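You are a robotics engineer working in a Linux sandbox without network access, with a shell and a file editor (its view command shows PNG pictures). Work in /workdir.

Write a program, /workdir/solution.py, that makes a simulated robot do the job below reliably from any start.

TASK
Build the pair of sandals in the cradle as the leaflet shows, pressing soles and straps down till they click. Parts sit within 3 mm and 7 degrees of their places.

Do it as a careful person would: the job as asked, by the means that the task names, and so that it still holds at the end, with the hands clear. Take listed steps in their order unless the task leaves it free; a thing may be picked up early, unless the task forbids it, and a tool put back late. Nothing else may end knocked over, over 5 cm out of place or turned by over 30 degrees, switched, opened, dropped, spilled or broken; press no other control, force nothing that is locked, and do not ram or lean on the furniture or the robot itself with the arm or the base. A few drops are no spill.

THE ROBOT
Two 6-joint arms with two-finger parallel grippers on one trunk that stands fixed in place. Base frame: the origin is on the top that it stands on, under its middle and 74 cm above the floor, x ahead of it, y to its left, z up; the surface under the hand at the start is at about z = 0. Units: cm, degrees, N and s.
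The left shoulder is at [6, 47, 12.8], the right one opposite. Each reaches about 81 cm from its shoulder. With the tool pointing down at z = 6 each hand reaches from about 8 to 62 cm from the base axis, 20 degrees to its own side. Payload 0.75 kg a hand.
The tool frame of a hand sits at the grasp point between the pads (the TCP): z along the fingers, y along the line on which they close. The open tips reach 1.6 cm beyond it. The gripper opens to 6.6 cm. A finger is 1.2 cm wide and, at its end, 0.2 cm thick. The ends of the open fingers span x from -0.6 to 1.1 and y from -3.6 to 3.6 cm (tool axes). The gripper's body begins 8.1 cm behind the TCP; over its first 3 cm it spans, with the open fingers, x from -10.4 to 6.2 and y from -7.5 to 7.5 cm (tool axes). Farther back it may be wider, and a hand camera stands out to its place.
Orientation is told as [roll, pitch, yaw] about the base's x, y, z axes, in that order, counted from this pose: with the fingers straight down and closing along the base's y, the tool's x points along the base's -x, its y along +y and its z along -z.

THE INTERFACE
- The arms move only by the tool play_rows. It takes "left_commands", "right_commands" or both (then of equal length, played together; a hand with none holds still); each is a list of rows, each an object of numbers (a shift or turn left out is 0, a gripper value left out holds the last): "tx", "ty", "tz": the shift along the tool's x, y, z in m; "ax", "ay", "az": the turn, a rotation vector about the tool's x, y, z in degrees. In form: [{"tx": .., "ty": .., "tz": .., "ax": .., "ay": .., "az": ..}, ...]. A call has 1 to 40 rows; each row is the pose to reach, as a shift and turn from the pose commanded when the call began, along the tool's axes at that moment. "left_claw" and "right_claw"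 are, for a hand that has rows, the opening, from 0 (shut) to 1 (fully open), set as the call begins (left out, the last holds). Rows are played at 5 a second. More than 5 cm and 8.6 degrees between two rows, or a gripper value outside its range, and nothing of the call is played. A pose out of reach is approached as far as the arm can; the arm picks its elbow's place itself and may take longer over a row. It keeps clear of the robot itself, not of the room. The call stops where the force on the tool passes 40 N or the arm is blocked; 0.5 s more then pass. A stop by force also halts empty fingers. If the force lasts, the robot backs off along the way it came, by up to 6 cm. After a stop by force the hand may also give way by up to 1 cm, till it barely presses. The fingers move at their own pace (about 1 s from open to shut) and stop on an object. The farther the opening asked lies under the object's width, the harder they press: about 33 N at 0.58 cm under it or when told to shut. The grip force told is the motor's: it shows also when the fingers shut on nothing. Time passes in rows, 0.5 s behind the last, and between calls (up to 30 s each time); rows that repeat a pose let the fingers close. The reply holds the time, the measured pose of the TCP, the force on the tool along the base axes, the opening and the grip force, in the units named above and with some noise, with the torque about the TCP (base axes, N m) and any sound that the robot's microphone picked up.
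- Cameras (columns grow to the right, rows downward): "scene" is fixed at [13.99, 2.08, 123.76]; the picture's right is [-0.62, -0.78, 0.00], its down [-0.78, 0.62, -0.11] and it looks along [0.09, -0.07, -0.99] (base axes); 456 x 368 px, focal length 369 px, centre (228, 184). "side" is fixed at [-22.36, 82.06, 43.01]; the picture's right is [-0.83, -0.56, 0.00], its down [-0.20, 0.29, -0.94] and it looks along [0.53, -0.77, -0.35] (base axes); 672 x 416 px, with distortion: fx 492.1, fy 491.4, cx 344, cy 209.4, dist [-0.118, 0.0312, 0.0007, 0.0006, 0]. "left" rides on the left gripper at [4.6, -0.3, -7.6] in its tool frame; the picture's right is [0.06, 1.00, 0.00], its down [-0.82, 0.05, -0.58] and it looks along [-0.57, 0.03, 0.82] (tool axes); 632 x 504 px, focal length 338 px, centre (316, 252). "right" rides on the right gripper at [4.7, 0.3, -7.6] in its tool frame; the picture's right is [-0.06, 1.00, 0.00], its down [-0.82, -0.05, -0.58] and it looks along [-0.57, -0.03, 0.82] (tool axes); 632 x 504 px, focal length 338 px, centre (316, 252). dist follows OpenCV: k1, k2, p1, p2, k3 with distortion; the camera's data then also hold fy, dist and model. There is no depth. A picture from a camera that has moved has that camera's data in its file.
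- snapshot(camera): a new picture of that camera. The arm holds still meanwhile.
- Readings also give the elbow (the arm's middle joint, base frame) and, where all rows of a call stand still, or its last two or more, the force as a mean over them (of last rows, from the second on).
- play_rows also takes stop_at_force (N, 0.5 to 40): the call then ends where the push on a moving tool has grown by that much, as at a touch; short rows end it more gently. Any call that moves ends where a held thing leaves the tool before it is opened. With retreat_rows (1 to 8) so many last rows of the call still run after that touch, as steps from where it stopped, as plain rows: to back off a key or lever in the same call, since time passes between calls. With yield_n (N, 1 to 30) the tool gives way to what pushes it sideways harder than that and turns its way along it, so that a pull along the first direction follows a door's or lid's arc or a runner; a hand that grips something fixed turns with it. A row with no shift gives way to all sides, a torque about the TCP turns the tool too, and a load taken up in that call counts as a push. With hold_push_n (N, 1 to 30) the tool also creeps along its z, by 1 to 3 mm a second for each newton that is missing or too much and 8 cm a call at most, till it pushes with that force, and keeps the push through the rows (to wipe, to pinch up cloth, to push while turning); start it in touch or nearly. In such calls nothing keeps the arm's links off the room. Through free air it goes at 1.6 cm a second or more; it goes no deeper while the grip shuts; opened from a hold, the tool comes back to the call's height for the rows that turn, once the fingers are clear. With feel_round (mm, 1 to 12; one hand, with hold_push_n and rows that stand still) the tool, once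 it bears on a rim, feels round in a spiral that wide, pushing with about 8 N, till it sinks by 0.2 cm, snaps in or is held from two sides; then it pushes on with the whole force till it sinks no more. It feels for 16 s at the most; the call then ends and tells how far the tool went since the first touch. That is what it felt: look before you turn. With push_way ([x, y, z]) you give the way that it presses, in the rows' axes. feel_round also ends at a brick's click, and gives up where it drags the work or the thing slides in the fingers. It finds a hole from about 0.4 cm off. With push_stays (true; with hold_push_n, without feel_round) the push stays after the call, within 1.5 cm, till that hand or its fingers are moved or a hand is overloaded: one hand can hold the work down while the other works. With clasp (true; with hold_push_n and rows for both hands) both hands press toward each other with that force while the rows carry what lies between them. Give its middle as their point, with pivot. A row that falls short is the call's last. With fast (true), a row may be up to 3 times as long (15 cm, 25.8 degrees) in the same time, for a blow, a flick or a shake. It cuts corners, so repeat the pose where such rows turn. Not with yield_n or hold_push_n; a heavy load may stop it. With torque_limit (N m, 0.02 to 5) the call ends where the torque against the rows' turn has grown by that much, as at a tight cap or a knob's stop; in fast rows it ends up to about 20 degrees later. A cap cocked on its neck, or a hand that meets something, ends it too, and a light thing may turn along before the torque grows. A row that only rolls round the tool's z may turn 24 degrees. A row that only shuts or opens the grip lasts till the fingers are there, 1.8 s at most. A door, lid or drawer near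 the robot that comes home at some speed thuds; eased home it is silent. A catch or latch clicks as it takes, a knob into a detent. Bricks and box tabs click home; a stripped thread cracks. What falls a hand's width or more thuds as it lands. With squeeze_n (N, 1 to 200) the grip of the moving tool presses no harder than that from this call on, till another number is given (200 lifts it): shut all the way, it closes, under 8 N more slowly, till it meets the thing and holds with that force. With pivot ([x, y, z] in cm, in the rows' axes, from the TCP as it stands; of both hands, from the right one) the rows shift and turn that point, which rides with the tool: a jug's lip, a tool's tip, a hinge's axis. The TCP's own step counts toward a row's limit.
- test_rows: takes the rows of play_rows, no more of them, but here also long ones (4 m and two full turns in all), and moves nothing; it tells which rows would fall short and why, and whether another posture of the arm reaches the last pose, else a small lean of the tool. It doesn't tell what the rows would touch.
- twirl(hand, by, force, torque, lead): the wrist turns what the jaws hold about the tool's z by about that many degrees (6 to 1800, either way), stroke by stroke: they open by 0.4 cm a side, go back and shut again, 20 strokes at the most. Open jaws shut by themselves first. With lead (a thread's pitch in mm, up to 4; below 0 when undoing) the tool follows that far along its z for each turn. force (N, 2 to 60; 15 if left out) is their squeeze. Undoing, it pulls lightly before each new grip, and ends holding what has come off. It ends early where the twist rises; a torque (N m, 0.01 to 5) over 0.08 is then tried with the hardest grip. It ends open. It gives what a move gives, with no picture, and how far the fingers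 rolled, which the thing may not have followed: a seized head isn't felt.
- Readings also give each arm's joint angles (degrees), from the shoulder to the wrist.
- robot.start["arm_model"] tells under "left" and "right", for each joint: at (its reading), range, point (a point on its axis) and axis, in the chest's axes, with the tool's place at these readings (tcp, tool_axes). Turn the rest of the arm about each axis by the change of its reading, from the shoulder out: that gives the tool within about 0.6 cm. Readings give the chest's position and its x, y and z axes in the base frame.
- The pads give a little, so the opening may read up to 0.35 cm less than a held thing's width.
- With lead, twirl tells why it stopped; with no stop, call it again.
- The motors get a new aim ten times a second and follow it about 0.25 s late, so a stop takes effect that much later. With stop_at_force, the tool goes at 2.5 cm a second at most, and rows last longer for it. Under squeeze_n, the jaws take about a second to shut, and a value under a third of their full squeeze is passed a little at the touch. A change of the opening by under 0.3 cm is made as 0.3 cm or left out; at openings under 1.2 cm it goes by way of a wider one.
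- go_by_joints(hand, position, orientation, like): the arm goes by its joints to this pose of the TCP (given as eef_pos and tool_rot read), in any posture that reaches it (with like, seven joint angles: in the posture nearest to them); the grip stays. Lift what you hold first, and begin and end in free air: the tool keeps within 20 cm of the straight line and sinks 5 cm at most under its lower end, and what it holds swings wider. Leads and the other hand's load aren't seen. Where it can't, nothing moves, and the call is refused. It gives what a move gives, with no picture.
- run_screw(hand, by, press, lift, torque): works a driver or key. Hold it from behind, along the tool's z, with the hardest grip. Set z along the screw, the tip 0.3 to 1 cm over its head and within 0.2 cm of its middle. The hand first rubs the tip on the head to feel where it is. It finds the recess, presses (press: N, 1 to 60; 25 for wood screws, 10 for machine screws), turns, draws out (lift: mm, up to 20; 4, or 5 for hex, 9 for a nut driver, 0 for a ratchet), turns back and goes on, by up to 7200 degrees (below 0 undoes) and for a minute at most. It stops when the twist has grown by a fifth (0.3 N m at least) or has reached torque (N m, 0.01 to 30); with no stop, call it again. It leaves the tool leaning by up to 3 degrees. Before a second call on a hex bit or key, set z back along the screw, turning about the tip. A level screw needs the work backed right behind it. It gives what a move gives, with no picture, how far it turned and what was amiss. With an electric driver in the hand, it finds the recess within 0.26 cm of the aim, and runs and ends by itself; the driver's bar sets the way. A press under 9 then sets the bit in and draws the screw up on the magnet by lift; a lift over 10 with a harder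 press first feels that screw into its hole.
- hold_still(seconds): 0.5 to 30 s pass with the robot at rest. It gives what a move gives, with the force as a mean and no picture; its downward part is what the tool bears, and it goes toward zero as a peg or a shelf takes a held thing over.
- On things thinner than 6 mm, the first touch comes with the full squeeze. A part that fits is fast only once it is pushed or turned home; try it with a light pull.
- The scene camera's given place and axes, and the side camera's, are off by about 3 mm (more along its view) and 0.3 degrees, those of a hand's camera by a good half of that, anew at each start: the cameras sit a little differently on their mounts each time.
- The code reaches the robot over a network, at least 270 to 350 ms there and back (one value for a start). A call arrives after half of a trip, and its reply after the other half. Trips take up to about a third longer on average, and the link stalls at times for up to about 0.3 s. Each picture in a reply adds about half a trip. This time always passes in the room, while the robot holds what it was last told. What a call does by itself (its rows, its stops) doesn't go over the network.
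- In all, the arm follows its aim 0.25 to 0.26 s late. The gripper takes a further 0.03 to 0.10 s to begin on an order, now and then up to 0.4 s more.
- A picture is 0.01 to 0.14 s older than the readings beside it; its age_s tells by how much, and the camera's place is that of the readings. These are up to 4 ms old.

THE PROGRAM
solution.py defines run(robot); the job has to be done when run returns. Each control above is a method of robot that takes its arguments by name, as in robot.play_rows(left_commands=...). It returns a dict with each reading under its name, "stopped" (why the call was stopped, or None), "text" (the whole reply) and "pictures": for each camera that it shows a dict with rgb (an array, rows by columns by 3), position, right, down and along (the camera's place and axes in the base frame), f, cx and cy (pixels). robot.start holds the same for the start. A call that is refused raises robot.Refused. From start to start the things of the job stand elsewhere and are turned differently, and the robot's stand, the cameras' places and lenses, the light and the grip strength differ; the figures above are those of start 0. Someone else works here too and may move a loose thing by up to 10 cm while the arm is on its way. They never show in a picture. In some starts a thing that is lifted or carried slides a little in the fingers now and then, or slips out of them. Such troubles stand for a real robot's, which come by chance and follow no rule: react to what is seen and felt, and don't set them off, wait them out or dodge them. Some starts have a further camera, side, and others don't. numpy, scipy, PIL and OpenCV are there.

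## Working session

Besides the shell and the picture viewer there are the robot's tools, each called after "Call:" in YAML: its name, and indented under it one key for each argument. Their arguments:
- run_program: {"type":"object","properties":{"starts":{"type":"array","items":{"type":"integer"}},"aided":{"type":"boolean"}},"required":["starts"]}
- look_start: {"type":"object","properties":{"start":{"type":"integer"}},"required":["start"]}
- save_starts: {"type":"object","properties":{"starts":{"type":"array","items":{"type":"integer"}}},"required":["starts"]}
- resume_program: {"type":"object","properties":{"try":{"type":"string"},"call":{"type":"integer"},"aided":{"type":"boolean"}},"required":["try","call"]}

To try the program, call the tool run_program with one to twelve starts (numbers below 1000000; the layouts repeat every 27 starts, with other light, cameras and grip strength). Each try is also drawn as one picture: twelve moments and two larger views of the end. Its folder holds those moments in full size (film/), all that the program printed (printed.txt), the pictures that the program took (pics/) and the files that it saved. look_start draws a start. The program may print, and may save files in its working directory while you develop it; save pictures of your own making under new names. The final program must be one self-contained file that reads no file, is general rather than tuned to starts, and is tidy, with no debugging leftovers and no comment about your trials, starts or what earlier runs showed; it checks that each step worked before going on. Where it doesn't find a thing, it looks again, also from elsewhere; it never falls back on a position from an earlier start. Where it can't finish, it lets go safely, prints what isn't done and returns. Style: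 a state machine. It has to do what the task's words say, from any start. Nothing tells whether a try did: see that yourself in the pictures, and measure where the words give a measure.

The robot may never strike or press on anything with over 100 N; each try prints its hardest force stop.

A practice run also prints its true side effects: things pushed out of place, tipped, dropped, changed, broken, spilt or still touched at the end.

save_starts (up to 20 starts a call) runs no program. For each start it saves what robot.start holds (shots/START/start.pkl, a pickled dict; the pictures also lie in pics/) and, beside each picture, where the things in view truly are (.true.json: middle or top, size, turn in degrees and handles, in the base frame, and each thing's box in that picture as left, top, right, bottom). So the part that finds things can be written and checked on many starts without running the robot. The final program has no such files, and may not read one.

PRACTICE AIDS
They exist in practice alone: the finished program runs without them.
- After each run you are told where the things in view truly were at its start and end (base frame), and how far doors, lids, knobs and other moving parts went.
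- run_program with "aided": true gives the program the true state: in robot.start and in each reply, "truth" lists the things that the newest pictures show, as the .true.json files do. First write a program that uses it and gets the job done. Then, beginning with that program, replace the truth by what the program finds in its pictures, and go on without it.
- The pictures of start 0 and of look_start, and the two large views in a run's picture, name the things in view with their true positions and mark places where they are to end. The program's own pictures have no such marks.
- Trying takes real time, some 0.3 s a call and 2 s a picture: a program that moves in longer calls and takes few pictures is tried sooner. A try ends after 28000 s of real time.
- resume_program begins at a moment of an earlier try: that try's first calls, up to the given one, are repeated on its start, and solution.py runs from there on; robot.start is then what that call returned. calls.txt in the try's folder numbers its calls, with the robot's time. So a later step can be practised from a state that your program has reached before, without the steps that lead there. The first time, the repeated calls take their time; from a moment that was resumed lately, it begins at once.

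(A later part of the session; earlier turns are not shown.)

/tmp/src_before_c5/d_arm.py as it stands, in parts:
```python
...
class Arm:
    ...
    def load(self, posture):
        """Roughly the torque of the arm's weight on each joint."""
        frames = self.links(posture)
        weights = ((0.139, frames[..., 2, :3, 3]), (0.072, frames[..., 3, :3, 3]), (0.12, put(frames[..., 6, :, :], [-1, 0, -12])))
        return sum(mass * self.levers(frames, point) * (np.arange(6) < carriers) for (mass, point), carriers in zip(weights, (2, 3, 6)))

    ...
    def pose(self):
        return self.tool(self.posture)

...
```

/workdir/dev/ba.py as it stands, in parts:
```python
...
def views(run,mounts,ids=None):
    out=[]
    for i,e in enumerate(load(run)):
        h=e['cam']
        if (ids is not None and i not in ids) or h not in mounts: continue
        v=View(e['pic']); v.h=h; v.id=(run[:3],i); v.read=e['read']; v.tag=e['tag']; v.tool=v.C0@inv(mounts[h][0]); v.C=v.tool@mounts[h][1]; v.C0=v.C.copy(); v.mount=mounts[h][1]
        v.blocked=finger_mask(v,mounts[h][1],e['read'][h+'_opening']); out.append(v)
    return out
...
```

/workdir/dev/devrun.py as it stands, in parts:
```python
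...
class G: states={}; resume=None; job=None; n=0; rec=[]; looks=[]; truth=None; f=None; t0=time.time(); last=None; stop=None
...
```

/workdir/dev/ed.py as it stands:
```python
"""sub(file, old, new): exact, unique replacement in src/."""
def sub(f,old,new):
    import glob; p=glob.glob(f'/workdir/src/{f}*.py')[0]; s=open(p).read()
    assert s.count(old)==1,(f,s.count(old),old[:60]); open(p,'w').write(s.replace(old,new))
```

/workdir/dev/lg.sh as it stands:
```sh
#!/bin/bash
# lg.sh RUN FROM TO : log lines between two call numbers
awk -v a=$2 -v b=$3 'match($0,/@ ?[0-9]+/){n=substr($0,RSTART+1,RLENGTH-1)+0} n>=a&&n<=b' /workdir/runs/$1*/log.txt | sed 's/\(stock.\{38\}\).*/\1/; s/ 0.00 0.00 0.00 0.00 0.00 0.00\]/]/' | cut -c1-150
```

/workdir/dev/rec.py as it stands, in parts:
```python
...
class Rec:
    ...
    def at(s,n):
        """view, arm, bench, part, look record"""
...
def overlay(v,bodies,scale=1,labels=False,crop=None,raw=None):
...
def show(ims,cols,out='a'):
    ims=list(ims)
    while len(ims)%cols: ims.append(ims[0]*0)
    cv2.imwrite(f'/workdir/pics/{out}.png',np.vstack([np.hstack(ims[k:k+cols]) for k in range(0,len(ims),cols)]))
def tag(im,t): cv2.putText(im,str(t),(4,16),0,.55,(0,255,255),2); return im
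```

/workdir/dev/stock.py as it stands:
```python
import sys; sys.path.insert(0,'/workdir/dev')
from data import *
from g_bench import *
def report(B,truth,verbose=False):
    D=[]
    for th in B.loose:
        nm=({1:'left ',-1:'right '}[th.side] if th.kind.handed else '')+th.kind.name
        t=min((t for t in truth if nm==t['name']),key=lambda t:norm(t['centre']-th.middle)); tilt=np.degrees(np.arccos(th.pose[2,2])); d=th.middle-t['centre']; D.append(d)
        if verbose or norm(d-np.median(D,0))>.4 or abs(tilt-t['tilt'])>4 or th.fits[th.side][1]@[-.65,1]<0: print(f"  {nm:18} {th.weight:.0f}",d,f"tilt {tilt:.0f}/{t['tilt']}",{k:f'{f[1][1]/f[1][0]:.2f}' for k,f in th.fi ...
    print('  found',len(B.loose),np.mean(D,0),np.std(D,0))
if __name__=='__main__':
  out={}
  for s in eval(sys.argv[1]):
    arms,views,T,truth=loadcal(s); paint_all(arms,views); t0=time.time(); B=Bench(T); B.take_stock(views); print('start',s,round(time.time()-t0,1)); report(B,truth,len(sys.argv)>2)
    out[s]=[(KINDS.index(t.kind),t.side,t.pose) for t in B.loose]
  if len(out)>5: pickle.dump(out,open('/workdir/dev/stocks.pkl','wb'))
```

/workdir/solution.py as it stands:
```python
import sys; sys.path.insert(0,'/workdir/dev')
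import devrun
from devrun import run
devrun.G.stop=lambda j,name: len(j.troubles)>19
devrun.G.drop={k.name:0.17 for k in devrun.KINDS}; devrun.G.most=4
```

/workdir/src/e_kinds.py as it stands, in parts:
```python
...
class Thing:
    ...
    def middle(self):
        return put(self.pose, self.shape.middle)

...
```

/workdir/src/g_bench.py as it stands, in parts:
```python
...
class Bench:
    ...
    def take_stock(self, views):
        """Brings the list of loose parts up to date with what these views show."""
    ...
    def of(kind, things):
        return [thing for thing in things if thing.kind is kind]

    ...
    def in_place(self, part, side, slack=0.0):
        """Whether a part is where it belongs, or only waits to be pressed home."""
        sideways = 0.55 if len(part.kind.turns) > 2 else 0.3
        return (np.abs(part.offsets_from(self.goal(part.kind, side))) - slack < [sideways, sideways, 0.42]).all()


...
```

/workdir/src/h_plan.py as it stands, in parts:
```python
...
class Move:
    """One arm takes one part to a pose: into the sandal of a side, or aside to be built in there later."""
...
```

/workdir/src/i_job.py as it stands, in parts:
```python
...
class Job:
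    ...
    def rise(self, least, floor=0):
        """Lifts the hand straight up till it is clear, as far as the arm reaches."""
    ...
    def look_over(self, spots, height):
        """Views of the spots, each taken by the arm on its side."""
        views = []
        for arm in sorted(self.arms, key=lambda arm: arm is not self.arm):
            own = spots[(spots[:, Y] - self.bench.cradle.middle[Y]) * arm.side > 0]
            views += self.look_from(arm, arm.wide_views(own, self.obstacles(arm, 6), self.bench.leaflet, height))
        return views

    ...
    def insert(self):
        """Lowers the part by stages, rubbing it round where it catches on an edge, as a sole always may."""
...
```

```bash
cd /workdir && python3 -c "
import pickle; print(sorted(pickle.load(open('dev/cals.pkl','rb'))))"; cp dev/stocks.pkl /tmp/stocks.pkl; L=$(python3 -c "
import pickle; print(sorted(pickle.load(open('dev/cals.pkl','rb'))))"); python3 dev/stock.py "$L" | paste - - | cut -c1-200; cp /tmp/stocks.pkl dev/stocks.pkl
```

```text
[1, 3, 5, 8, 12, 14, 15, 16, 23]
start 1 8.0	  toe strap          33 [-0.17 -0.3  -0.13] tilt 90/90 {1: '0.63'}
  found 16 [-0.34 -0.15  0.11] [0.1  0.07 0.13]	start 3 9.5
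  found 16 [-0.14  0.11  0.01] [0.19 0.07 0.08]	start 5 7.0
  found 16 [-0.19 -0.08 -0.12] [0.06 0.05 0.12]	start 8 7.8
  found 16 [-0.01  0.13 -0.05] [0.13 0.07 0.06]	start 12 7.1
  middle strap       44 [-0.36  0.1   0.05] tilt 90/96 {1: '0.81'}	  found 16 [-0.21  0.07  0.  ] [0.11 0.05 0.05]
start 14 8.8	  found 16 [-0.38  0.13 -0.03] [0.04 0.05 0.06]
start 15 7.3	  toe strap          27 [-0.02  0.16  0.08] tilt 90/90 {1: '0.92'}
  heel strap         68 [-0.05  0.05  0.03] tilt 45/45 {1: '0.81'}	  ankle strap        31 [0.03 0.23 0.15] tilt 90/90 {1: '0.82'}
  found 16 [0.36 0.08 0.  ] [0.29 0.12 0.08]	start 16 8.7
  toe strap          42 [-0.71 -0.05  0.13] tilt 90/90 {1: '0.92'}	  found 16 [-0.33 -0.05  0.01] [0.26 0.1  0.05]
start 23 7.3	  found 16 [ 0.07  0.09 -0.04] [0.1  0.08 0.11]
```

```bash
cd /workdir && dev/lg.sh 028_start60 821 990 | cut -c1-140
```

```text
DONE ankle strap 1 @ 821
  approach @821 1245s
MOVE heel strap 1 at [41 42 1] c0.5 left w4.3+1.8 b-8 q [-7 34 85 -1 98 -5] > [-61 33 70 -6 80 119] 
    confirm 824 True moved [0.02 0.01 0.04] 0.2 [254 223] truth d=[-0.20 -0.18 -0.12] yaw 178.0 tilt 45
  take @824 1248s
    close_in 3 [-0.13 0.01 -0.14] rot [0.1 0.5 -0.1]
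    confirm 828 True moved [0.02 -0.00 -0.02] 0.1 [506 421] truth d=[-0.19 -0.19 -0.14] yaw 178.0 tilt 45
    sink 829 1.54 went [0.17 -0.01 -1.26] F [0.2, -1.0, 2.0] 
  weigh_up @831 1254s
    held 832 [0.06 0.01 -0.03 -0.01 0.34 0.19] [220 173] sq 0.000 op 4.29 truth d=[-0.30 -0.26 -0.06] yaw 178.0 tilt 45
  aim @834 1260s
    held 835 [0.00 -0.00 0.00 -0.06 -0.21 -0.08] [220 196] sq 0.000 op 4.29 truth d=[-0.43 -0.23 -0.08] yaw 0.0 tilt 0
    register 835 [-0.07 0.08 -0.01 -0.26 -0.20 0.09 0.02 0.02 0.17 -0.01 -0.01 0.19] [921 784]
    close_in 6 [0.04 0.01 -0.07] rot [0.3 -0.1 0.0]
    held 842 [0.01 0.00 0.01 -0.11 -0.21 0.13] [220 192] sq 0.000 op 4.29 truth d=[-0.43 -0.33 -0.03] yaw 1.0 tilt 1
    register 842 [-0.11 0.02 -0.08 -0.33 -0.07 -0.00 0.04 0.11 0.37 0.02 0.04 0.04] [731 598]
    close_in 3 [-0.00 0.02 0.08] rot [-0.1 0.1 0.1]
    held 846 [-0.00 -0.00 -0.00 0.05 0.08 -0.07] [220 196] sq 0.000 op 4.29 truth d=[-0.39 -0.30 -0.03] yaw 1.0 tilt 1
    register 846 [-0.09 0.07 -0.04 -0.25 -0.33 0.05 0.04 0.03 0.24 -0.00 -0.00 0.10] [748 633]
    close_in 3 [0.00 -0.00 -0.06] rot [-0.2 0.1 0.2]
    held 850 [0.00 -0.00 0.00 -0.05 -0.07 0.00] [220 197] sq 0.000 op 4.29 truth d=[-0.36 -0.33 -0.03] yaw 1.0 tilt 1
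    register 850 [-0.11 0.01 -0.07 -0.26 -0.15 -0.03 0.04 0.10 0.17 0.03 0.04 0.05] [743 612]
    close_in 3 [-0.02 0.04 -0.15] rot [0.1 -0.1 -0.3]
  insert @853 1280s
    sink 854 0.63 went [0.01 0.01 -0.18] F [1.0, -2.4, 10.7] proud 1.70
    rub 855 went [-0.15 -0.11 -0.16] F [4.9, -7.4, 0.0] proud 1.55 op 4.29
    sink 856 0.70 went [0.06 -0.07 -0.27] F [4.2, -6.1, 2.3] proud 1.27
    rub 857 went [0.01 0.08 -0.18] F [4.1, -8.2, -1.1] proud 1.09 op 4.29
  weigh_up @858 1293s
    held 859 [0.00 -0.00 -0.01 0.11 0.10 -0.15] [221 201] sq 0.000 op 4.29 truth d=[-0.38 -0.25 -0.12] yaw 0.0 tilt 1
  aim @860 1294s
    held 861 [-0.00 0.00 -0.00 0.03 0.04 0.04] [221 194] sq 0.000 op 4.29 truth d=[-0.42 -0.26 -0.01] yaw 0.0 tilt 1
    register 861 [-0.07 0.09 -0.00 -0.19 -0.14 0.04 0.02 -0.00 -0.09 -0.01 0.01 0.28] [913 771]
    close_in 6 [0.02 -0.07 0.05] rot [-0.1 0.2 0.0]
    held 868 [-0.00 -0.00 0.00 -0.03 0.04 0.02] [220 196] sq 0.000 op 4.29 truth d=[-0.44 -0.28 0.01] yaw 0.0 tilt 1
    register 868 [-0.07 0.07 -0.03 -0.18 -0.20 -0.03 0.03 0.00 -0.09 -0.00 0.01 0.17] [761 627]
    close_in 9 [-0.01 0.00 -0.29] rot [0.4 0.3 0.0]
    held 878 [-0.00 0.00 -0.00 -0.06 0.06 0.10] [220 192] sq 0.000 op 4.29 truth d=[-0.36 -0.35 -0.04] yaw 0.0 tilt 1
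    register 878 [-0.08 0.08 -0.01 -0.20 -0.18 -0.01 0.03 -0.00 -0.08 -0.00 0.00 0.16] [706 579]
    close_in 9 [0.03 -0.04 -0.06] rot [0.0 0.1 0.0]
    held 888 [0.00 -0.00 0.00 0.03 -0.09 -0.04] [220 195] sq 0.000 op 4.29 truth d=[-0.34 -0.37 -0.01] yaw 0.0 tilt 1
    register 888 [-0.07 0.07 0.00 -0.16 -0.20 -0.02 0.03 0.00 -0.09 -0.01 0.00 0.13] [736 605]
    close_in 9 [0.09 0.00 0.05] rot [0.1 -0.3 -0.1]
  insert @897 1328s
    sink 898 0.83 went [0.12 -0.20 -0.45] F [1.3, -4.2, 8.0] proud 1.63
    rub 899 went [-0.56 0.14 -0.18] F [2.1, -4.4, -1.7] proud 1.45 op 4.29
    sink 900 0.63 went [0.01 0.00 -0.44] F [5.7, -6.8, 0.3] proud 1.01
    rub 901 went [0.02 -0.01 -0.26] F [3.9, -4.7, -0.9] proud 0.75 op 4.29
    sink 902 0.51 went [-0.01 0.00 -0.01] F [5.6, -6.8, 4.4] proud 0.74
    rub 903 went [0.06 -0.03 -0.39] F [7.9, -12.2, -1.0] proud 0.35 op 4.29
  push @903 1344s
    bear 905 6 went [-0.01 0.01 -0.02] [-0.2 -0.1 0.0] F [4.8, -7.9, 2.0]
    bear 906 6 went [0.03 0.01 -0.14] [-0.1 -0.1 -0.1] F [0.3, 0.9, -0.6]
    bear 907 6 went [-0.01 -0.01 -0.08] [0.1 0.1 -0.1] F [3.6, -5.5, 7.3]
    bear 908 6 went [0.01 -0.01 -0.08] [0.0 0.0 -0.1] F [4.3, -7.1, 12.9]
    bear 909 6 went [-0.00 -0.00 -0.02] [-0.0 0.0 0.1] F [3.2, -3.6, 17.1]
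    bear 910 6 went [-0.05 0.01 -0.08] [0.1 0.1 0.0] F [2.1, -2.0, 21.0]
    bear 911 6 went [0.00 0.00 -0.01] [0.0 0.0 0.0] F [4.7, -9.3, 29.7]
    bear 912 6 went [-0.02 -0.01 -0.00] [-0.0 0.1 0.0] F [3.7, -6.0, 32.3]
    held 914 [-0.00 -0.00 0.01 -0.05 6.10 0.06] [193 161] sq 0.000 op 4.26 truth d=[-0.41 -0.33 -0.03] yaw 0.0 tilt 7
    in_place False [0.50 0.05 0.56] [0.09 -0.05 -0.02 -0.55 -6.52 0.06] [193 161]
  weigh_up @915 1365s
    held 916 [-0.00 0.00 0.00 0.21 -0.08 -0.13] [221 198] sq 0.000 op 4.26 truth d=[-0.34 -0.32 -0.01] yaw 0.0 tilt 7
  aim @917 1368s
    held 918 [0.01 0.00 -0.00 0.08 -0.12 0.02] [222 197] sq 0.000 op 4.26 truth d=[-0.51 -0.26 -0.02] yaw 0.0 tilt 1
    register 918 [-0.07 0.02 -0.05 -0.26 0.01 -0.01 0.02 0.09 -0.33 0.00 0.04 0.21] [863 770]
    close_in 6 [-0.03 -0.10 -0.03] rot [-0.0 0.0 0.1]
    held 925 [-0.01 -0.00 0.00 -0.09 0.12 -0.00] [221 199] sq 0.000 op 4.26 truth d=[-0.41 -0.38 -0.02] yaw 0.0 tilt 1
    register 925 [-0.04 0.07 0.00 -0.19 -0.22 -0.06 0.02 0.04 -0.34 -0.00 0.03 0.30] [743 607]
    close_in 6 [0.00 -0.01 -0.05] rot [0.1 -0.1 -0.1]
    held 932 [-0.01 -0.00 0.00 -0.01 0.03 -0.10] [221 199] sq 0.000 op 4.26 truth d=[-0.44 -0.28 -0.08] yaw 0.0 tilt 1
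    register 932 [-0.05 0.08 0.02 -0.22 -0.20 -0.06 0.02 0.02 -0.47 0.00 0.03 0.35] [742 610]
    close_in 12 [0.13 -0.07 0.10] rot [-0.1 -0.4 -0.1]
    held 945 [0.01 0.00 0.00 0.03 -0.16 0.13] [222 197] sq 0.000 op 4.26 truth d=[-0.42 -0.32 -0.02] yaw 0.0 tilt 1
    register 945 [-0.06 0.07 0.01 -0.20 -0.20 -0.05 0.02 0.02 -0.50 -0.00 0.02 0.31] [759 623]
  insert @945 1399s
    sink 946 0.89 went [-0.00 0.04 -0.54] F [3.8, -4.7, 9.9] proud 1.60
    rub 947 went [-0.45 0.05 0.03] F [2.5, -4.9, 2.2] proud 1.63 op 4.26
    sink 948 0.60 went [-0.00 -0.02 0.00] F [4.3, -5.0, 6.8] proud 1.63
    rub 949 went [0.26 -0.10 -0.29] F [2.3, -5.8, -2.5] proud 1.33 op 4.26
  weigh_up @950 1414s
    held 951 [-0.00 0.00 -0.00 0.12 -0.03 -0.08] [222 198] sq 0.000 op 4.26 truth d=[-0.35 -0.30 -0.10] yaw 0.0 tilt 1
  aim @952 1416s
    held 953 [-0.00 -0.00 0.00 -0.01 -0.01 -0.01] [222 198] sq 0.000 op 4.26 truth d=[-0.37 -0.33 0.01] yaw 0.0 tilt 1
    register 953 [-0.05 0.09 0.01 -0.14 -0.14 -0.09 0.03 0.03 -0.44 0.00 0.02 0.37] [874 755]
    close_in 9 [0.11 -0.06 0.14] rot [0.2 -0.3 -0.2]
    held 963 [0.01 -0.00 0.03 -0.00 2.22 -0.15] [223 197] sq 0.000 op 4.26 truth d=[-0.36 -0.31 -0.01] yaw 0.0 tilt 3
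    register 963 [-0.06 0.08 0.00 -0.22 -0.21 -0.06 0.03 0.02 -0.60 -0.00 0.02 0.31] [754 626]
    close_in 9 [-0.01 -0.04 -0.01] rot [-0.3 0.0 -0.1]
    held 973 [-0.01 -0.00 -0.00 -0.02 0.15 0.01] [224 202] sq 0.000 op 4.26 truth d=[-0.45 -0.27 0.06] yaw 0.0 tilt 1
    register 973 [-0.04 0.09 0.01 -0.25 -0.23 -0.06 0.04 0.04 -0.45 -0.00 0.03 0.34] [755 619]
  insert @973 1438s
    sink 974 0.77 went [-0.00 0.07 -0.41] F [1.0, -1.7, 9.3] proud 1.61
    rub 975 went [-0.11 -0.13 -0.19] F [4.7, -6.3, 0.4] proud 1.42 op 4.26
    sink 976 0.61 went [0.02 -0.06 -0.31] F [3.1, -4.7, 0.4] proud 1.11
    rub 977 went [0.05 0.01 -0.40] F [5.7, -10.9, -0.9] proud 0.71 op 4.26
    sink 978 0.61 went [-0.01 0.00 -0.14] F [6.0, -8.8, 0.2] proud 0.56
    rub 979 went [-0.01 -0.01 -0.23] F [7.9, -11.5, -0.3] proud 0.33 op 4.26
  push @979 1455s
    bear 981 8 went [0.01 0.02 -0.22] [-0.2 -0.3 0.2] F [5.5, -7.4, 1.0]
    bear 982 8 went [-0.01 -0.01 -0.09] [-0.0 -0.1 0.0] F [0.1, -2.1, 5.3]
    bear 983 12 went [-0.01 -0.01 -0.03] [-0.0 -0.0 0.0] F [6.6, -9.3, 19.2]
    heard 984 snap
    bear 984 26 went [0.00 -0.07 -0.09] [-0.1 -0.0 0.0] F [1.7, -6.0, 34.5]
DONE heel strap 1 @ 987
  approach @987 1466s
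MOVE heel strap -1 at [60 -42 1] c1.4 right w4.3+1.8 b-16 q [15 46 59 -26 80 107] > [53 27 82 16 80 53] 
    confirm 991 True moved [0.00 0.07 0.02] 0.1 [115 112] truth d=[-0.51 -0.26 -0.22] yaw -83.0 tilt 45
```

```bash
cd /workdir && python3 dev/sm.py 028 | grep -E '==|cushion' | cut -c1-700; dev/lg.sh 028_start28 255 436 | grep -v -E 'register|close_in|stock' | cut -c1-130 | head -120
```

```text
== 028_start28
heel cushion -1  @246 +30 go(r c12.5 w2.3 b-0) ins6 rub0.58 rub0.19 
heel cushion 1   @436 +190 go(l c13.8 w2.3 b0) !!260 carry held thing left tool (injected) !!263 weigh_up heel cushion isn't in fingers aside:ank(l c0.6 w4.6 b75) go(l c23.0 w2.3 b48) ins9 rub0.99 rub0.97 !!329 carry held thing left tool (injected) ->aside go(l c13.4 w2.3 b48) !!345 approach heel cushion isn't where it was OFF[0.41 0.15 0.79] go(l c13.8 w2.3 b0) !!367 take heel cushion isn't where it was OFF[0.56 0.24 0.83] rub9.00 
== 028_start54
heel cushion -1  @242 +23 go(r c13.1 w2.3 b-16) ins3 
heel cushion 1   @302 +60 go(l c12.6 w2.3 b-0) !!256 carry held thing left tool (injected) !!259 weigh_up heel cushion isn't in fingers go(l c12.5 w2.3 b-0) ins9 
== 028_start56
heel cushion -1  @228 +23 go(r c13.1 w2.3 b-25) ins3 
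heel cushion 1   @336 +108 go(l c12.5 w2.3 b0) !!247 carry held thing left tool (injected) !!250 weigh_up heel cushion isn't in fingers go(l c13.8 w2.3 b-0) !!272 carry held thing left tool (injected) !!275 weigh_up heel cushion isn't in fingers go(l c12.8 w2.3 b-0) !!298 carry held thing left tool (injected) !!301 weigh_up heel cushion isn't in fingers go(l c12.5 w2.3 b-0) ins3 
== 028_start57
heel cushion 1   @310 +109 go(r c13.1 w2.3 b-25) !!216 carry held thing left tool (injected) !!219 weigh_up heel cushion isn't in fingers OFF[3.24 18.63 2.61] OFF[3.11 7.37 2.61] go(r c12.8 w2.3 b0) !!240 carry held thing left tool (injected) !!243 weigh_up heel cushion isn't in fingers OFF[4.64 23.67 2.77] OFF[4.61 12.43 2.77] go(l c13.1 w2.3 b-29) !!262 take heel cushion isn't where it was go(l c12.5 w2.3 b-0) ins18 rub0.08 
heel cushion -1  @347 +37 go(r c12.5 w2.3 b0) ins15 
== 028_start59
heel cushion -1  @319 +91 go(r c12.5 w2.3 b-0) thud !!242 carry held thing left tool (injected) !!245 weigh_up heel cushion isn't in fingers go(r c12.5 w2.3 b0) !!256 approach heel cushion isn't where it was go(r c12.5 w2.3 b-0) !!272 take heel cushion isn't where it was go(r c16.4 w2.3 b133) !!284 approach heel cushion isn't where it was go(r c15.4 w2.3 b133) ins6 
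heel cushion 1   @348 +29 go(l c13.1 w2.3 b-25) ins6 rub0.02 
== 028_start60
heel cushion -1  @337 +54 go(r c12.8 w2.3 b-8) !!295 carry stopped in row 6 (right hand): held thing left the !!298 weigh_up heel cushion isn't in fingers go(r c12.8 w2.3 b0) ins9 rub0.39 rub0.01 
heel cushion 1   @377 +40 go(l c12.5 w2.3 b-0) ins3 rub0.58 OFF[0.19 0.12 0.46] rub9.00 
== 028_start61
heel cushion -1  @300 +25 go(r c12.5 w2.3 b-0) ins3 
heel cushion 1   @329 +29 go(l c12.5 w2.3 b-0) ins9 
== 028_start62
heel cushion -1  @224 +25 go(r c12.5 w2.3 b0) ins3 rub0.50 rub0.12 
heel cushion 1   @265 +41 go(l c12.8 w2.3 b15) ins18 
  weigh_up @256 510s
    held 257 [0.04 -0.02 -0.02 -0.02 1.40 -0.04] [102  91] sq -0.000 op 2.12 truth d=[-0.40 -0.20 0.19] yaw -12.0 tilt 0
INJECTED drop 260 heel cushion [50.5 33.7 9.4]
TROUBLE 260 carry held thing left the tool (injected)
  recover @260 514s
  weigh_up @262 516s
TROUBLE 263 weigh_up the heel cushion isn't in the fingers
  recover @263 516s
  search @266 519s
    confirm 271 False moved [0.00 0.00 0.00] 0.0 [102  91] truth d=[-0.29 11.14 0.12] yaw 135.0 tilt 0
  approach @271 676s
MOVE ankle strap 1 at [60 35 1] c0.6 left w4.6+1.8 b75 q [-18 43 66 18 64 114] > [-43 26 97 -7 68 -35] ASIDE [34 18 1]
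    confirm 274 True moved [0.07 -0.00 0.07] 0.3 [168 151] truth d=[-0.31 -0.23 0.33] yaw 133.0 tilt 90
  take @274 691s
    confirm 278 True moved [0.01 0.00 -0.02] 0.0 [338 312] truth d=[-0.30 -0.23 0.32] yaw 133.0 tilt 90
    confirm 282 True moved [-0.01 0.01 0.00] 0.0 [338 311] truth d=[-0.31 -0.22 0.32] yaw 133.0 tilt 90
    sink 283 1.63 went [0.00 0.06 -1.66] F [0.9, -0.9, 2.1] 
  weigh_up @285 702s
    held 286 [0.16 -0.02 0.06 0.14 -0.74 -1.26] [141 132] sq 0.000 op 4.37 truth d=[-0.02 -0.17 0.30] yaw -22.0 tilt 90
    to ankle strap 1 at [60 35 4] c0.0 left w4.6+1.8 b74 q [-18 41 63 18 69 115] > [-43 26 97 -7 69 -34] ASIDE [34 18 1]
  set_down @288 709s
    held 289 [0.02 -0.00 0.01 -0.13 -0.38 -0.01] [141 118] sq 0.000 op 4.37 truth d=[-0.50 -0.15 0.14] yaw 8.0 tilt 91
    sink 293 1.03 went [0.06 0.00 -0.86] F [-0.7, 0.0, 5.4] 
  approach @296 794s
MOVE heel cushion 1 at [50 27 1] c23.0 left w2.3+0.8 b48 q [-10 50 62 -33 95 130] > [-48 36 85 -46 74 -60] 
    confirm 299 True moved [0.06 0.02 -0.09] 3.2 [130 117] truth d=[-0.29 -0.29 0.04] yaw -40.0 tilt 90
  take @299 808s
    confirm 303 True moved [0.05 0.06 0.04] 0.3 [260 227] truth d=[-0.24 -0.23 0.07] yaw -40.0 tilt 90
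    sink 304 1.62 went [-0.01 -0.02 -1.54] F [1.2, -0.4, 2.6] 
  weigh_up @306 820s
    held 307 [0.05 -0.12 0.04 0.01 -1.78 0.30] [132 106] sq -0.000 op 2.42 truth d=[-0.21 -0.26 0.12] yaw -41.0 tilt 90
  aim @309 828s
    held 310 [0.03 -0.01 -0.00 -0.01 2.95 -0.42] [128 107] sq -0.000 op 2.42 truth d=[-0.32 -0.31 0.08] yaw 69.0 tilt 177
    held 320 [0.02 -0.01 -0.05 -0.01 -0.49 -0.26] [127 104] sq 0.000 op 2.42 truth d=[-0.37 -0.27 0.09] yaw 69.0 tilt 179
  insert @320 841s
    sink 321 0.98 went [0.16 -0.13 -0.20] F [-0.8, 2.8, 10.3] proud 1.33
    rub 322 went [0.14 0.04 -0.34] F [6.7, -5.7, -2.2] proud 0.99 op 2.42
    sink 323 0.78 went [0.02 -0.11 0.01] F [3.9, -2.1, 3.2] proud 1.01
    rub 324 went [-0.01 0.17 -0.04] F [6.5, -5.3, -0.3] proud 0.97 op 2.42
  weigh_up @325 857s
    held 326 [0.05 0.01 -0.06 -0.04 -1.10 -1.16] [128 102] sq 0.000 op 2.42 truth d=[-0.33 -0.29 0.13] yaw 68.0 tilt 179
INJECTED drop 329 heel cushion [26.5 3.4 8.4]
TROUBLE 329 carry held thing left the tool (injected)
  recover @329 864s
  weigh_up @331 867s
    to heel cushion 1 at [26 2 10] c6.0 left w2.3+0.8 b48 q [-48 31 83 -45 79 -64] > [-62 20 116 -53 51 123] ASIDE [13 6 1]
  set_down @334 905s
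    sink 339 1.04 went [-0.13 0.05 -0.70] F [-1.4, 3.2, 9.7] 
  approach @342 941s
MOVE heel cushion 1 at [13 6 1] c13.4 left w2.3+1.8 b48 q [-60 21 117 -54 51 -56] > [-49 35 86 -46 74 119] 
    confirm 345 False moved [0.00 0.00 0.00] 0.0 [137  23] truth d=[-12.90 3.40 -2.72] yaw 65.0 tilt 145
TROUBLE 345 approach the heel cushion isn't where it was
  recover @345 954s
  search @348 956s
    confirm 359 True moved [-0.02 -0.10 0.20] 23.1 [363 269] truth d=[-0.31 -0.26 -0.08] yaw 65.0 tilt 145
    in_place False [0.41 0.15 0.79] [0.29 -0.13 0.37 -1.92 -22.99 0.58] [363 269]
  approach @359 1013s
MOVE heel cushion 1 at [25 2 4] c13.8 left w2.3+1.8 b0 q [-67 31 78 4 70 -43] > [-67 32 78 4 70 -40] 
    confirm 363 True moved [0.09 -0.02 0.05] 0.0 [144  81] truth d=[-0.44 -0.15 0.17] yaw 65.0 tilt 145
  take @363 1030s
    confirm 367 False moved [0.00 0.00 0.00] 0.0 [275 121] truth d=[-0.44 -0.15 0.17] yaw 65.0 tilt 145
TROUBLE 367 take the heel cushion isn't where it was
  recover @367 1033s
  search @370 1036s
    confirm 380 True moved [-0.07 -0.07 0.19] 26.6 [359 303] truth d=[-0.36 -0.22 -0.09] yaw 65.0 tilt 145
    in_place False [0.56 0.24 0.83] [0.28 -0.04 0.37 3.80 -25.44 -6.85] [359 303]
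  search @380 1049s
    confirm 426 True moved [-0.22 -0.02 0.26] 1.1 [392 227] truth d=[-0.51 -0.18 -0.02] yaw 65.0 tilt 145
    in_place True [0.24 0.04 0.36] [-0.22 -0.03 0.36 -0.00 -0.00 1.05] [392 227]
    in_place True [0.24 0.04 0.36] [-0.22 -0.03 0.36 -0.00 -0.00 1.05] [497 109]
  tamp @426 1096s
    sink 432 0.63 went [0.01 0.06 -0.66] F [-0.9, -0.9, 2.4] 
    rub 433 went [0.15 -0.25 -0.23] F [0.3, -0.6, -1.7] proud 9.00 op 0.0
  inspect @435 1106s
    confirm 436 True moved [0.01 -0.06 0.07] 0.0 [125 117] truth d=[-0.28 -0.12 0.09] yaw 56.0 tilt 180
    in_place True [0.01 0.06 0.07] [0.01 -0.06 0.07 -0.00 0.00 -0.02] [125 117]
DONE heel cushion 1 @ 436
  approach @436 1107s
MOVE footbed 1 at [26 37 0] c2.0 left w4.9+1.7 b0 q [-31 -11 147 4 44 -24] > [-63 35 73 4 72 -60] 
    confirm 438 True moved [-0.01 0.06 -0.11] 0.2 [256 249] truth d=[-0.38 -0.16 -0.05] yaw -4.0 tilt 0
```

```bash
cd /workdir && dev/lg.sh 028_start59 238 320 | grep -v -E 'register|close_in|stock' | cut -c1-130; dev/lg.sh 028_start57 236 290 | grep -v -E 'register|close_in|stock' | cut -c1-130
```

```text
  weigh_up @238 409s
    held 239 [-0.12 0.00 0.01 -0.06 2.00 0.01] [97 85] sq -0.000 op 2.14 truth d=[-0.21 -0.07 -0.26] yaw -61.0 tilt 0
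    heard 241 thud
INJECTED drop 242 heel cushion [59.2 -39.2 11.8]
TROUBLE 242 carry held thing left the tool (injected)
  recover @242 414s
  weigh_up @244 416s
TROUBLE 245 weigh_up the heel cushion isn't in the fingers
  recover @245 416s
  search @248 419s
    confirm 253 False moved [0.00 0.00 0.00] 0.0 [97 85] truth d=[-31.55 -18.48 2.72] yaw -31.0 tilt 0
    confirm 253 False moved [0.00 0.00 0.00] 0.0 [97 85] truth d=[-31.54 -29.68 2.72] yaw -31.0 tilt 0
  approach @253 484s
MOVE heel cushion -1 at [60 -37 1] c12.5 right w2.3+1.8 b0 q [9 45 58 3 77 146] > [62 20 97 3 63 146] 
    confirm 256 False moved [0.00 0.00 0.00] 0.0 [144  71] truth d=[-0.26 -0.10 -0.48] yaw -23.0 tilt 90
TROUBLE 256 approach the heel cushion isn't where it was
  recover @256 495s
  search @259 497s
    confirm 265 False moved [0.00 0.00 0.00] 0.0 [144  71] truth d=[-31.55 -18.48 2.72] yaw -31.0 tilt 0
    confirm 265 False moved [0.00 0.00 0.00] 0.0 [144  71] truth d=[-31.54 -29.68 2.72] yaw -31.0 tilt 0
  approach @265 552s
MOVE heel cushion -1 at [60 -37 1] c12.5 right w2.3+1.8 b-0 q [9 46 57 3 77 149] > [62 21 96 3 63 -105] 
    confirm 268 True moved [0.00 0.02 -0.01] 0.0 [144  87] truth d=[-0.14 0.02 -0.45] yaw -23.0 tilt 90
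  take @268 564s
    confirm 272 False moved [0.00 0.00 0.00] 0.0 [288 126] truth d=[-0.14 0.02 -0.45] yaw -23.0 tilt 90
TROUBLE 272 take the heel cushion isn't where it was
  recover @272 566s
  search @275 569s
    confirm 281 False moved [0.00 0.00 0.00] 0.0 [288 126] truth d=[-31.55 -18.48 2.72] yaw -31.0 tilt 0
    confirm 281 False moved [0.00 0.00 0.00] 0.0 [288 126] truth d=[-31.54 -29.68 2.72] yaw -31.0 tilt 0
  approach @281 607s
MOVE heel cushion -1 at [60 -37 1] c16.4 right w2.3+0.8 b133 q [22 33 94 -56 42 79] > [79 41 76 -34 96 -46] 
    confirm 284 False moved [0.00 0.00 0.00] 0.0 [97 28] truth d=[-0.28 -0.15 -0.17] yaw -23.0 tilt 90
TROUBLE 284 approach the heel cushion isn't where it was
  recover @284 616s
  search @287 618s
    confirm 292 False moved [0.00 0.00 0.00] 0.0 [97 28] truth d=[-31.55 -18.48 2.72] yaw -31.0 tilt 0
    confirm 292 False moved [0.00 0.00 0.00] 0.0 [97 28] truth d=[-31.54 -29.68 2.72] yaw -31.0 tilt 0
  approach @292 682s
MOVE heel cushion -1 at [60 -37 1] c15.4 right w2.3+0.8 b133 q [-5 35 91 60 46 61] > [79 39 77 -34 96 134] 
    confirm 295 True moved [0.06 -0.03 0.00] 2.5 [89 83] truth d=[-0.15 -0.07 -0.31] yaw -23.0 tilt 90
  take @295 694s
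    confirm 299 True moved [0.02 0.02 -0.06] 0.7 [167 158] truth d=[-0.13 -0.06 -0.37] yaw -23.0 tilt 90
    sink 300 1.84 went [-0.06 -0.07 -1.82] F [1.9, -0.1, 2.1] 
  weigh_up @302 701s
    held 303 [-0.01 -0.02 0.06 -0.03 0.38 1.00] [65 64] sq -0.000 op 2.18 truth d=[-0.08 -0.09 -0.43] yaw -23.0 tilt 90
  aim @305 708s
    held 306 [-0.01 0.00 0.02 -0.01 -0.67 0.48] [65 61] sq -0.000 op 2.18 truth d=[-0.08 -0.27 0.01] yaw 110.0 tilt 179
    held 310 [0.01 -0.00 -0.01 -0.01 0.21 0.41] [65 61] sq -0.000 op 2.18 truth d=[-0.05 -0.14 -0.07] yaw 111.0 tilt 180
    held 314 [0.00 -0.00 -0.00 0.00 -0.02 0.10] [65 61] sq -0.000 op 2.18 truth d=[-0.06 -0.17 0.01] yaw 111.0 tilt 180
  insert @314 718s
    sink 315 0.74 went [0.06 -0.04 -0.78] F [0.3, -0.4, 2.3] proud 0.51
    sink 316 0.45 went [0.04 0.05 -0.48] F [0.4, 1.1, 2.9] proud 0.03
  inspect @318 724s
    confirm 319 True moved [-0.02 0.04 -0.02] 0.5 [110  87] truth d=[-0.26 -0.14 0.00] yaw 111.0 tilt 180
    in_place True [0.03 0.05 0.02] [-0.02 0.04 -0.02 0.01 0.01 0.47] [110  87]
DONE heel cushion -1 @ 319
  approach @319 781s
MOVE heel cushion 1 at [57 21 1] c13.1 left w2.3+1.8 b-25 q [-18 38 78 -31 50 -108] > [-54 39 69 -27 85 -61] 
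    confirm 324 True moved [0.08 -0.05 0.01] 0.1 [144 113] truth d=[-0.23 -0.13 -0.15] yaw -31.0 tilt 0
  weigh_up @236 492s
    held 237 [-0.02 0.00 0.01 0.00 1.80 -0.01] [99 91] sq -0.000 op 2.14 truth d=[-0.13 0.07 0.01] yaw -21.0 tilt 180
INJECTED drop 240 heel cushion [28.4 -13.3 8.7]
TROUBLE 240 carry held thing left the tool (injected)
  recover @240 496s
  weigh_up @242 497s
TROUBLE 243 weigh_up the heel cushion isn't in the fingers
  recover @243 498s
  search @246 500s
    confirm 256 True moved [-4.41 -23.45 -2.87] 12.1 [422 415] truth d=[-0.05 0.06 -0.15] yaw -94.0 tilt 180
    in_place False [4.64 23.67 2.77] [-4.55 -23.42 -2.77 0.00 -0.00 12.08] [422 415]
    confirm 256 True moved [-4.44 -12.26 -2.87] 8.9 [430 403] truth d=[-0.02 0.05 -0.15] yaw -94.0 tilt 180
    in_place False [4.61 12.43 2.77] [-4.51 -12.24 -2.77 0.00 -0.00 8.91] [430 403]
  approach @256 570s
MOVE heel cushion 1 at [20 49 1] c13.1 left w2.3+1.8 b-29 q [14 -1 142 -3 67 -3] > [-55 39 71 -27 82 -58] 
    confirm 258 True moved [0.03 0.01 -0.11] 0.1 [144 135] truth d=[-0.51 0.00 -0.05] yaw -8.0 tilt 0
  take @258 580s
    confirm 262 False moved [0.00 0.00 0.00] 0.0 [288 138] truth d=[-4.11 6.20 -0.05] yaw -5.0 tilt 0
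TROUBLE 262 take the heel cushion isn't where it was
  recover @262 583s
  search @265 585s
    confirm 270 False moved [0.00 0.00 0.00] 0.0 [288 138] truth d=[4.36 23.51 2.72] yaw -94.0 tilt 180
    confirm 270 False moved [0.00 0.00 0.00] 0.0 [288 138] truth d=[4.43 12.31 2.72] yaw -94.0 tilt 180
  approach @270 673s
MOVE heel cushion 1 at [23 43 1] c12.5 left w2.3+1.8 b-0 q [-14 -18 152 1 45 11] > [-67 31 80 1 68 104] 
    confirm 272 True moved [-0.02 0.01 0.02] 0.0 [144 120] truth d=[-0.46 0.01 0.07] yaw -5.0 tilt 0
  take @272 686s
    confirm 276 True moved [-0.01 -0.01 0.03] 0.1 [296 241] truth d=[-0.47 0.00 0.11] yaw -5.0 tilt 0
    sink 277 1.50 went [0.05 0.00 -1.45] F [-0.1, -0.9, 2.7] 
  weigh_up @279 693s
    held 280 [0.02 0.02 0.05 0.06 1.98 -0.02] [99 87] sq -0.000 op 2.14 truth d=[-0.51 0.01 0.06] yaw -5.0 tilt 0
  aim @282 699s
    held 283 [-0.01 0.00 0.03 -0.01 0.29 0.01] [99 93] sq -0.000 op 2.14 truth d=[-0.20 0.15 -0.15] yaw -150.0 tilt 2
    held 293 [0.00 -0.01 -0.00 0.04 0.07 -0.04] [97 84] sq -0.000 op 2.14 truth d=[-0.26 0.06 -0.14] yaw -150.0 tilt 3
    held 297 [-0.00 -0.00 -0.00 0.01 0.01 -0.01] [97 85] sq -0.000 op 2.14 truth d=[-0.24 0.15 -0.05] yaw -150.0 tilt 3
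    held 304 [0.01 0.00 -0.01 0.05 -0.16 -0.06] [98 77] sq -0.000 op 2.14 truth d=[-0.21 0.09 -0.07] yaw -150.0 tilt 3
```

```bash
cd /workdir && cat > /tmp/v.py <<'E'
import sys,time; sys.path.insert(0,'/workdir/dev')
from rec import *
import g_bench
R=Rec('028_start59')
old=g_bench.best_traced
def bt(views,parts,others):
    r=old(views,parts,others)
    print('   views',len(views),[(round(float(np.degrees(np.arccos(p.pose[2,2])))),round(float(p.weight),1),p.fits and round(float(p.fit),2)) for p in parts]); return r
g_bench.best_traced=bt
ims=[]
for lo,hi,extra in ((246,253,[]),(257,265,[]),(257,265,[256]),(273,281,[]),(273,281,[272]),(285,292,[]),(285,292,[284])):
    ns=extra+[n for n in R.looks if lo<n<=hi]
    vs=[R.at(n) for n in ns]; B=vs[-1][2]; B.loose=[p for p in B.loose if not(p.kind is KINDS[2] and p.middle[1]<0)]; t0=time.time()
    B.take_stock([v[0] for v in vs])
    for p in B.of(KINDS[2],B.loose):
        if p.middle[1]<0:
            print(ns,p.middle,np.degrees(np.arccos(p.pose[2,2])),p.fit,time.time()-t0)
            if not extra: ims+=[tag(overlay(v[0],[(p.shape,p.pose)],3,crop=(p.middle,110)),n) for v,n in zip(vs,ns)]
show(ims,6)
E
python3 /tmp/v.py
```

```text
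   views 2 [(90, 8.9, 0.54), (90, 8.8, 0.49), (0, 8.8, 0.55), (0, 8.8, None)]
[251, 253] [ 60.34 -37.2    0.72] 0.0006998824762277536 0.5454545454545454 0.24727988243103027
   views 2 [(0, 9.1, 0.59), (0, 9.1, None), (90, 8.8, 0.52), (90, 8.6, None)]
   views 1 []
[263, 265] [ 60.46 -37.1    0.76] 0.0012352868486460757 0.5882352941176471 0.4246175289154053
   views 3 [(90, 12.6, 0.86), (90, 12.6, None), (0, 12.5, 0.55), (0, 12.3, None)]
   views 1 []
[256, 263, 265] [ 60.45 -37.18   0.88] 89.99352162207693 0.8596491228070176 0.48910045623779297
   views 2 [(0, 9.2, 0.58), (0, 9.2, None), (90, 9.1, 0.65), (90, 8.9, None)]
[279, 281] [ 60.32 -37.25   1.03] 89.99874581926947 0.6464088397790055 0.19570422172546387
   views 3 [(90, 13.1, 0.89), (90, 13.1, None), (11, 12.6, 0.51), (0, 12.6, None)]
[272, 279, 281] [ 60.48 -37.19   0.85] 90.00381009554562 0.8933717579250721 0.26564788818359375
   views 2 [(0, 9.2, 0.53), (0, 9.1, None), (90, 8.1, 0.93), (90, 8.1, None)]
[290, 292] [ 60.39 -37.14   0.89] 89.99451518088395 0.9329268292682927 0.1920781135559082
   views 3 [(0, 12.6, 0.46), (0, 12.5, None), (90, 12.1, 0.93), (90, 11.8, None)]
[284, 290, 292] [ 60.45 -37.15   0.87] 90.000485013509 0.9322033898305084 0.25714755058288574
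```

View /workdir/pics/a.png

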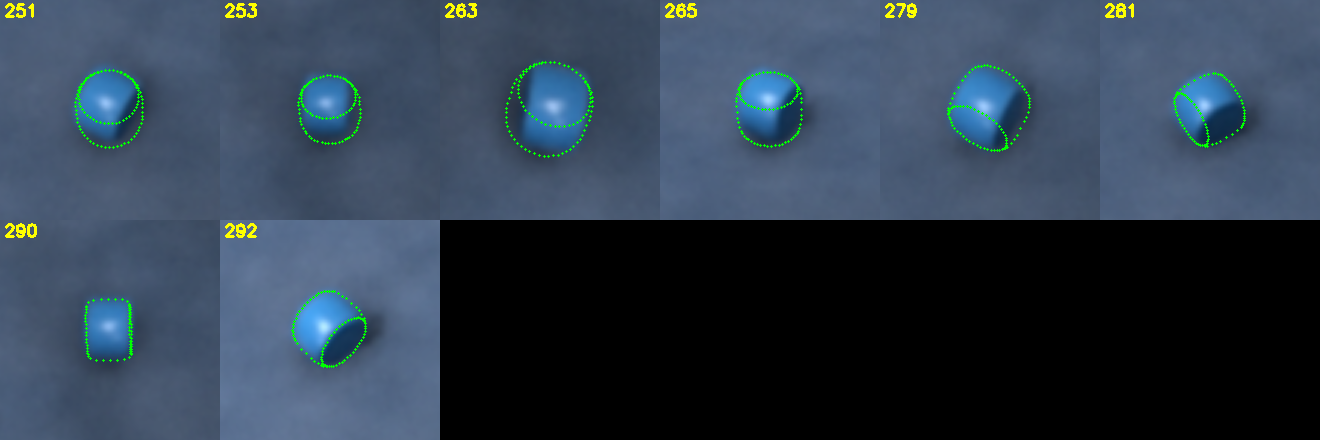

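```bash
cd /workdir && cat > /tmp/e.py <<'E'
import sys; sys.path.insert(0,'/workdir/dev')
from ed import sub
sub('i_','''        self.views, self.suspects = [], []  # the looks at a part before it is taken; places where something is amiss
''','''        self.views = []  # the looks at a part before it is taken
        self.suspects, self.clues = [], []  # places where something is amiss, and the looks that showed it
''')
sub('i_','''        self.suspects = []
        if self.arm:
            self.rise(2, 6)
        self.bench.take_stock(self.look_over(spots, (24, 17, 21)[(self.surveys + len(self.troubles)) % 3]))
''','''        views, self.suspects, self.clues = self.clues, [], []
        if self.arm:
            self.rise(2, 6)
        self.bench.take_stock(views + self.look_over(spots, (24, 17, 21)[(self.surveys + len(self.troubles)) % 3]))
''')
sub('i_','''            self.doubts += 1
            self.lose_track''','''            self.doubts, self.clues = self.doubts + 1, self.views[-1:]
            self.lose_track''')
sub('i_','''        for part in parts:
            for side in (1, -1):
                if bench.in_place(part, side) and (side == part.side or not kind.handed) and not (self.presses or self.tamped):
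                    self.move = Move(0, self.arm, part, None, part.pose, side, True)
                    return self.press if kind.clicks else self.tamp
''','''        for part, side in itertools.product(parts, (1, -1)) if not (self.presses or self.tamped) else ():
            if bench.in_place(part, side, 0 if kind.clicks else 0.5) and (side == part.side or not kind.handed):
                self.move = Move(0, self.arm, part, None, part.pose, side, True)
                return self.press if kind.clicks else self.tamp
''')
E
python3 /tmp/e.py; cat > dev/stub_drop.py <<'E'
import sys,os; sys.path.insert(0,'/workdir/dev')
import devrun
from devrun import run
devrun.G.stop=lambda j,name: len(j.troubles)>24
n=int(os.getcwd().split('start')[-1])
devrun.G.drop={'heel strap':0.45} if n%2 else {k.name:0.4 for k in devrun.KINDS[:4]}; devrun.G.most=5
E
cp dev/stub_drop.py solution.py
```

```text
(no output)
```

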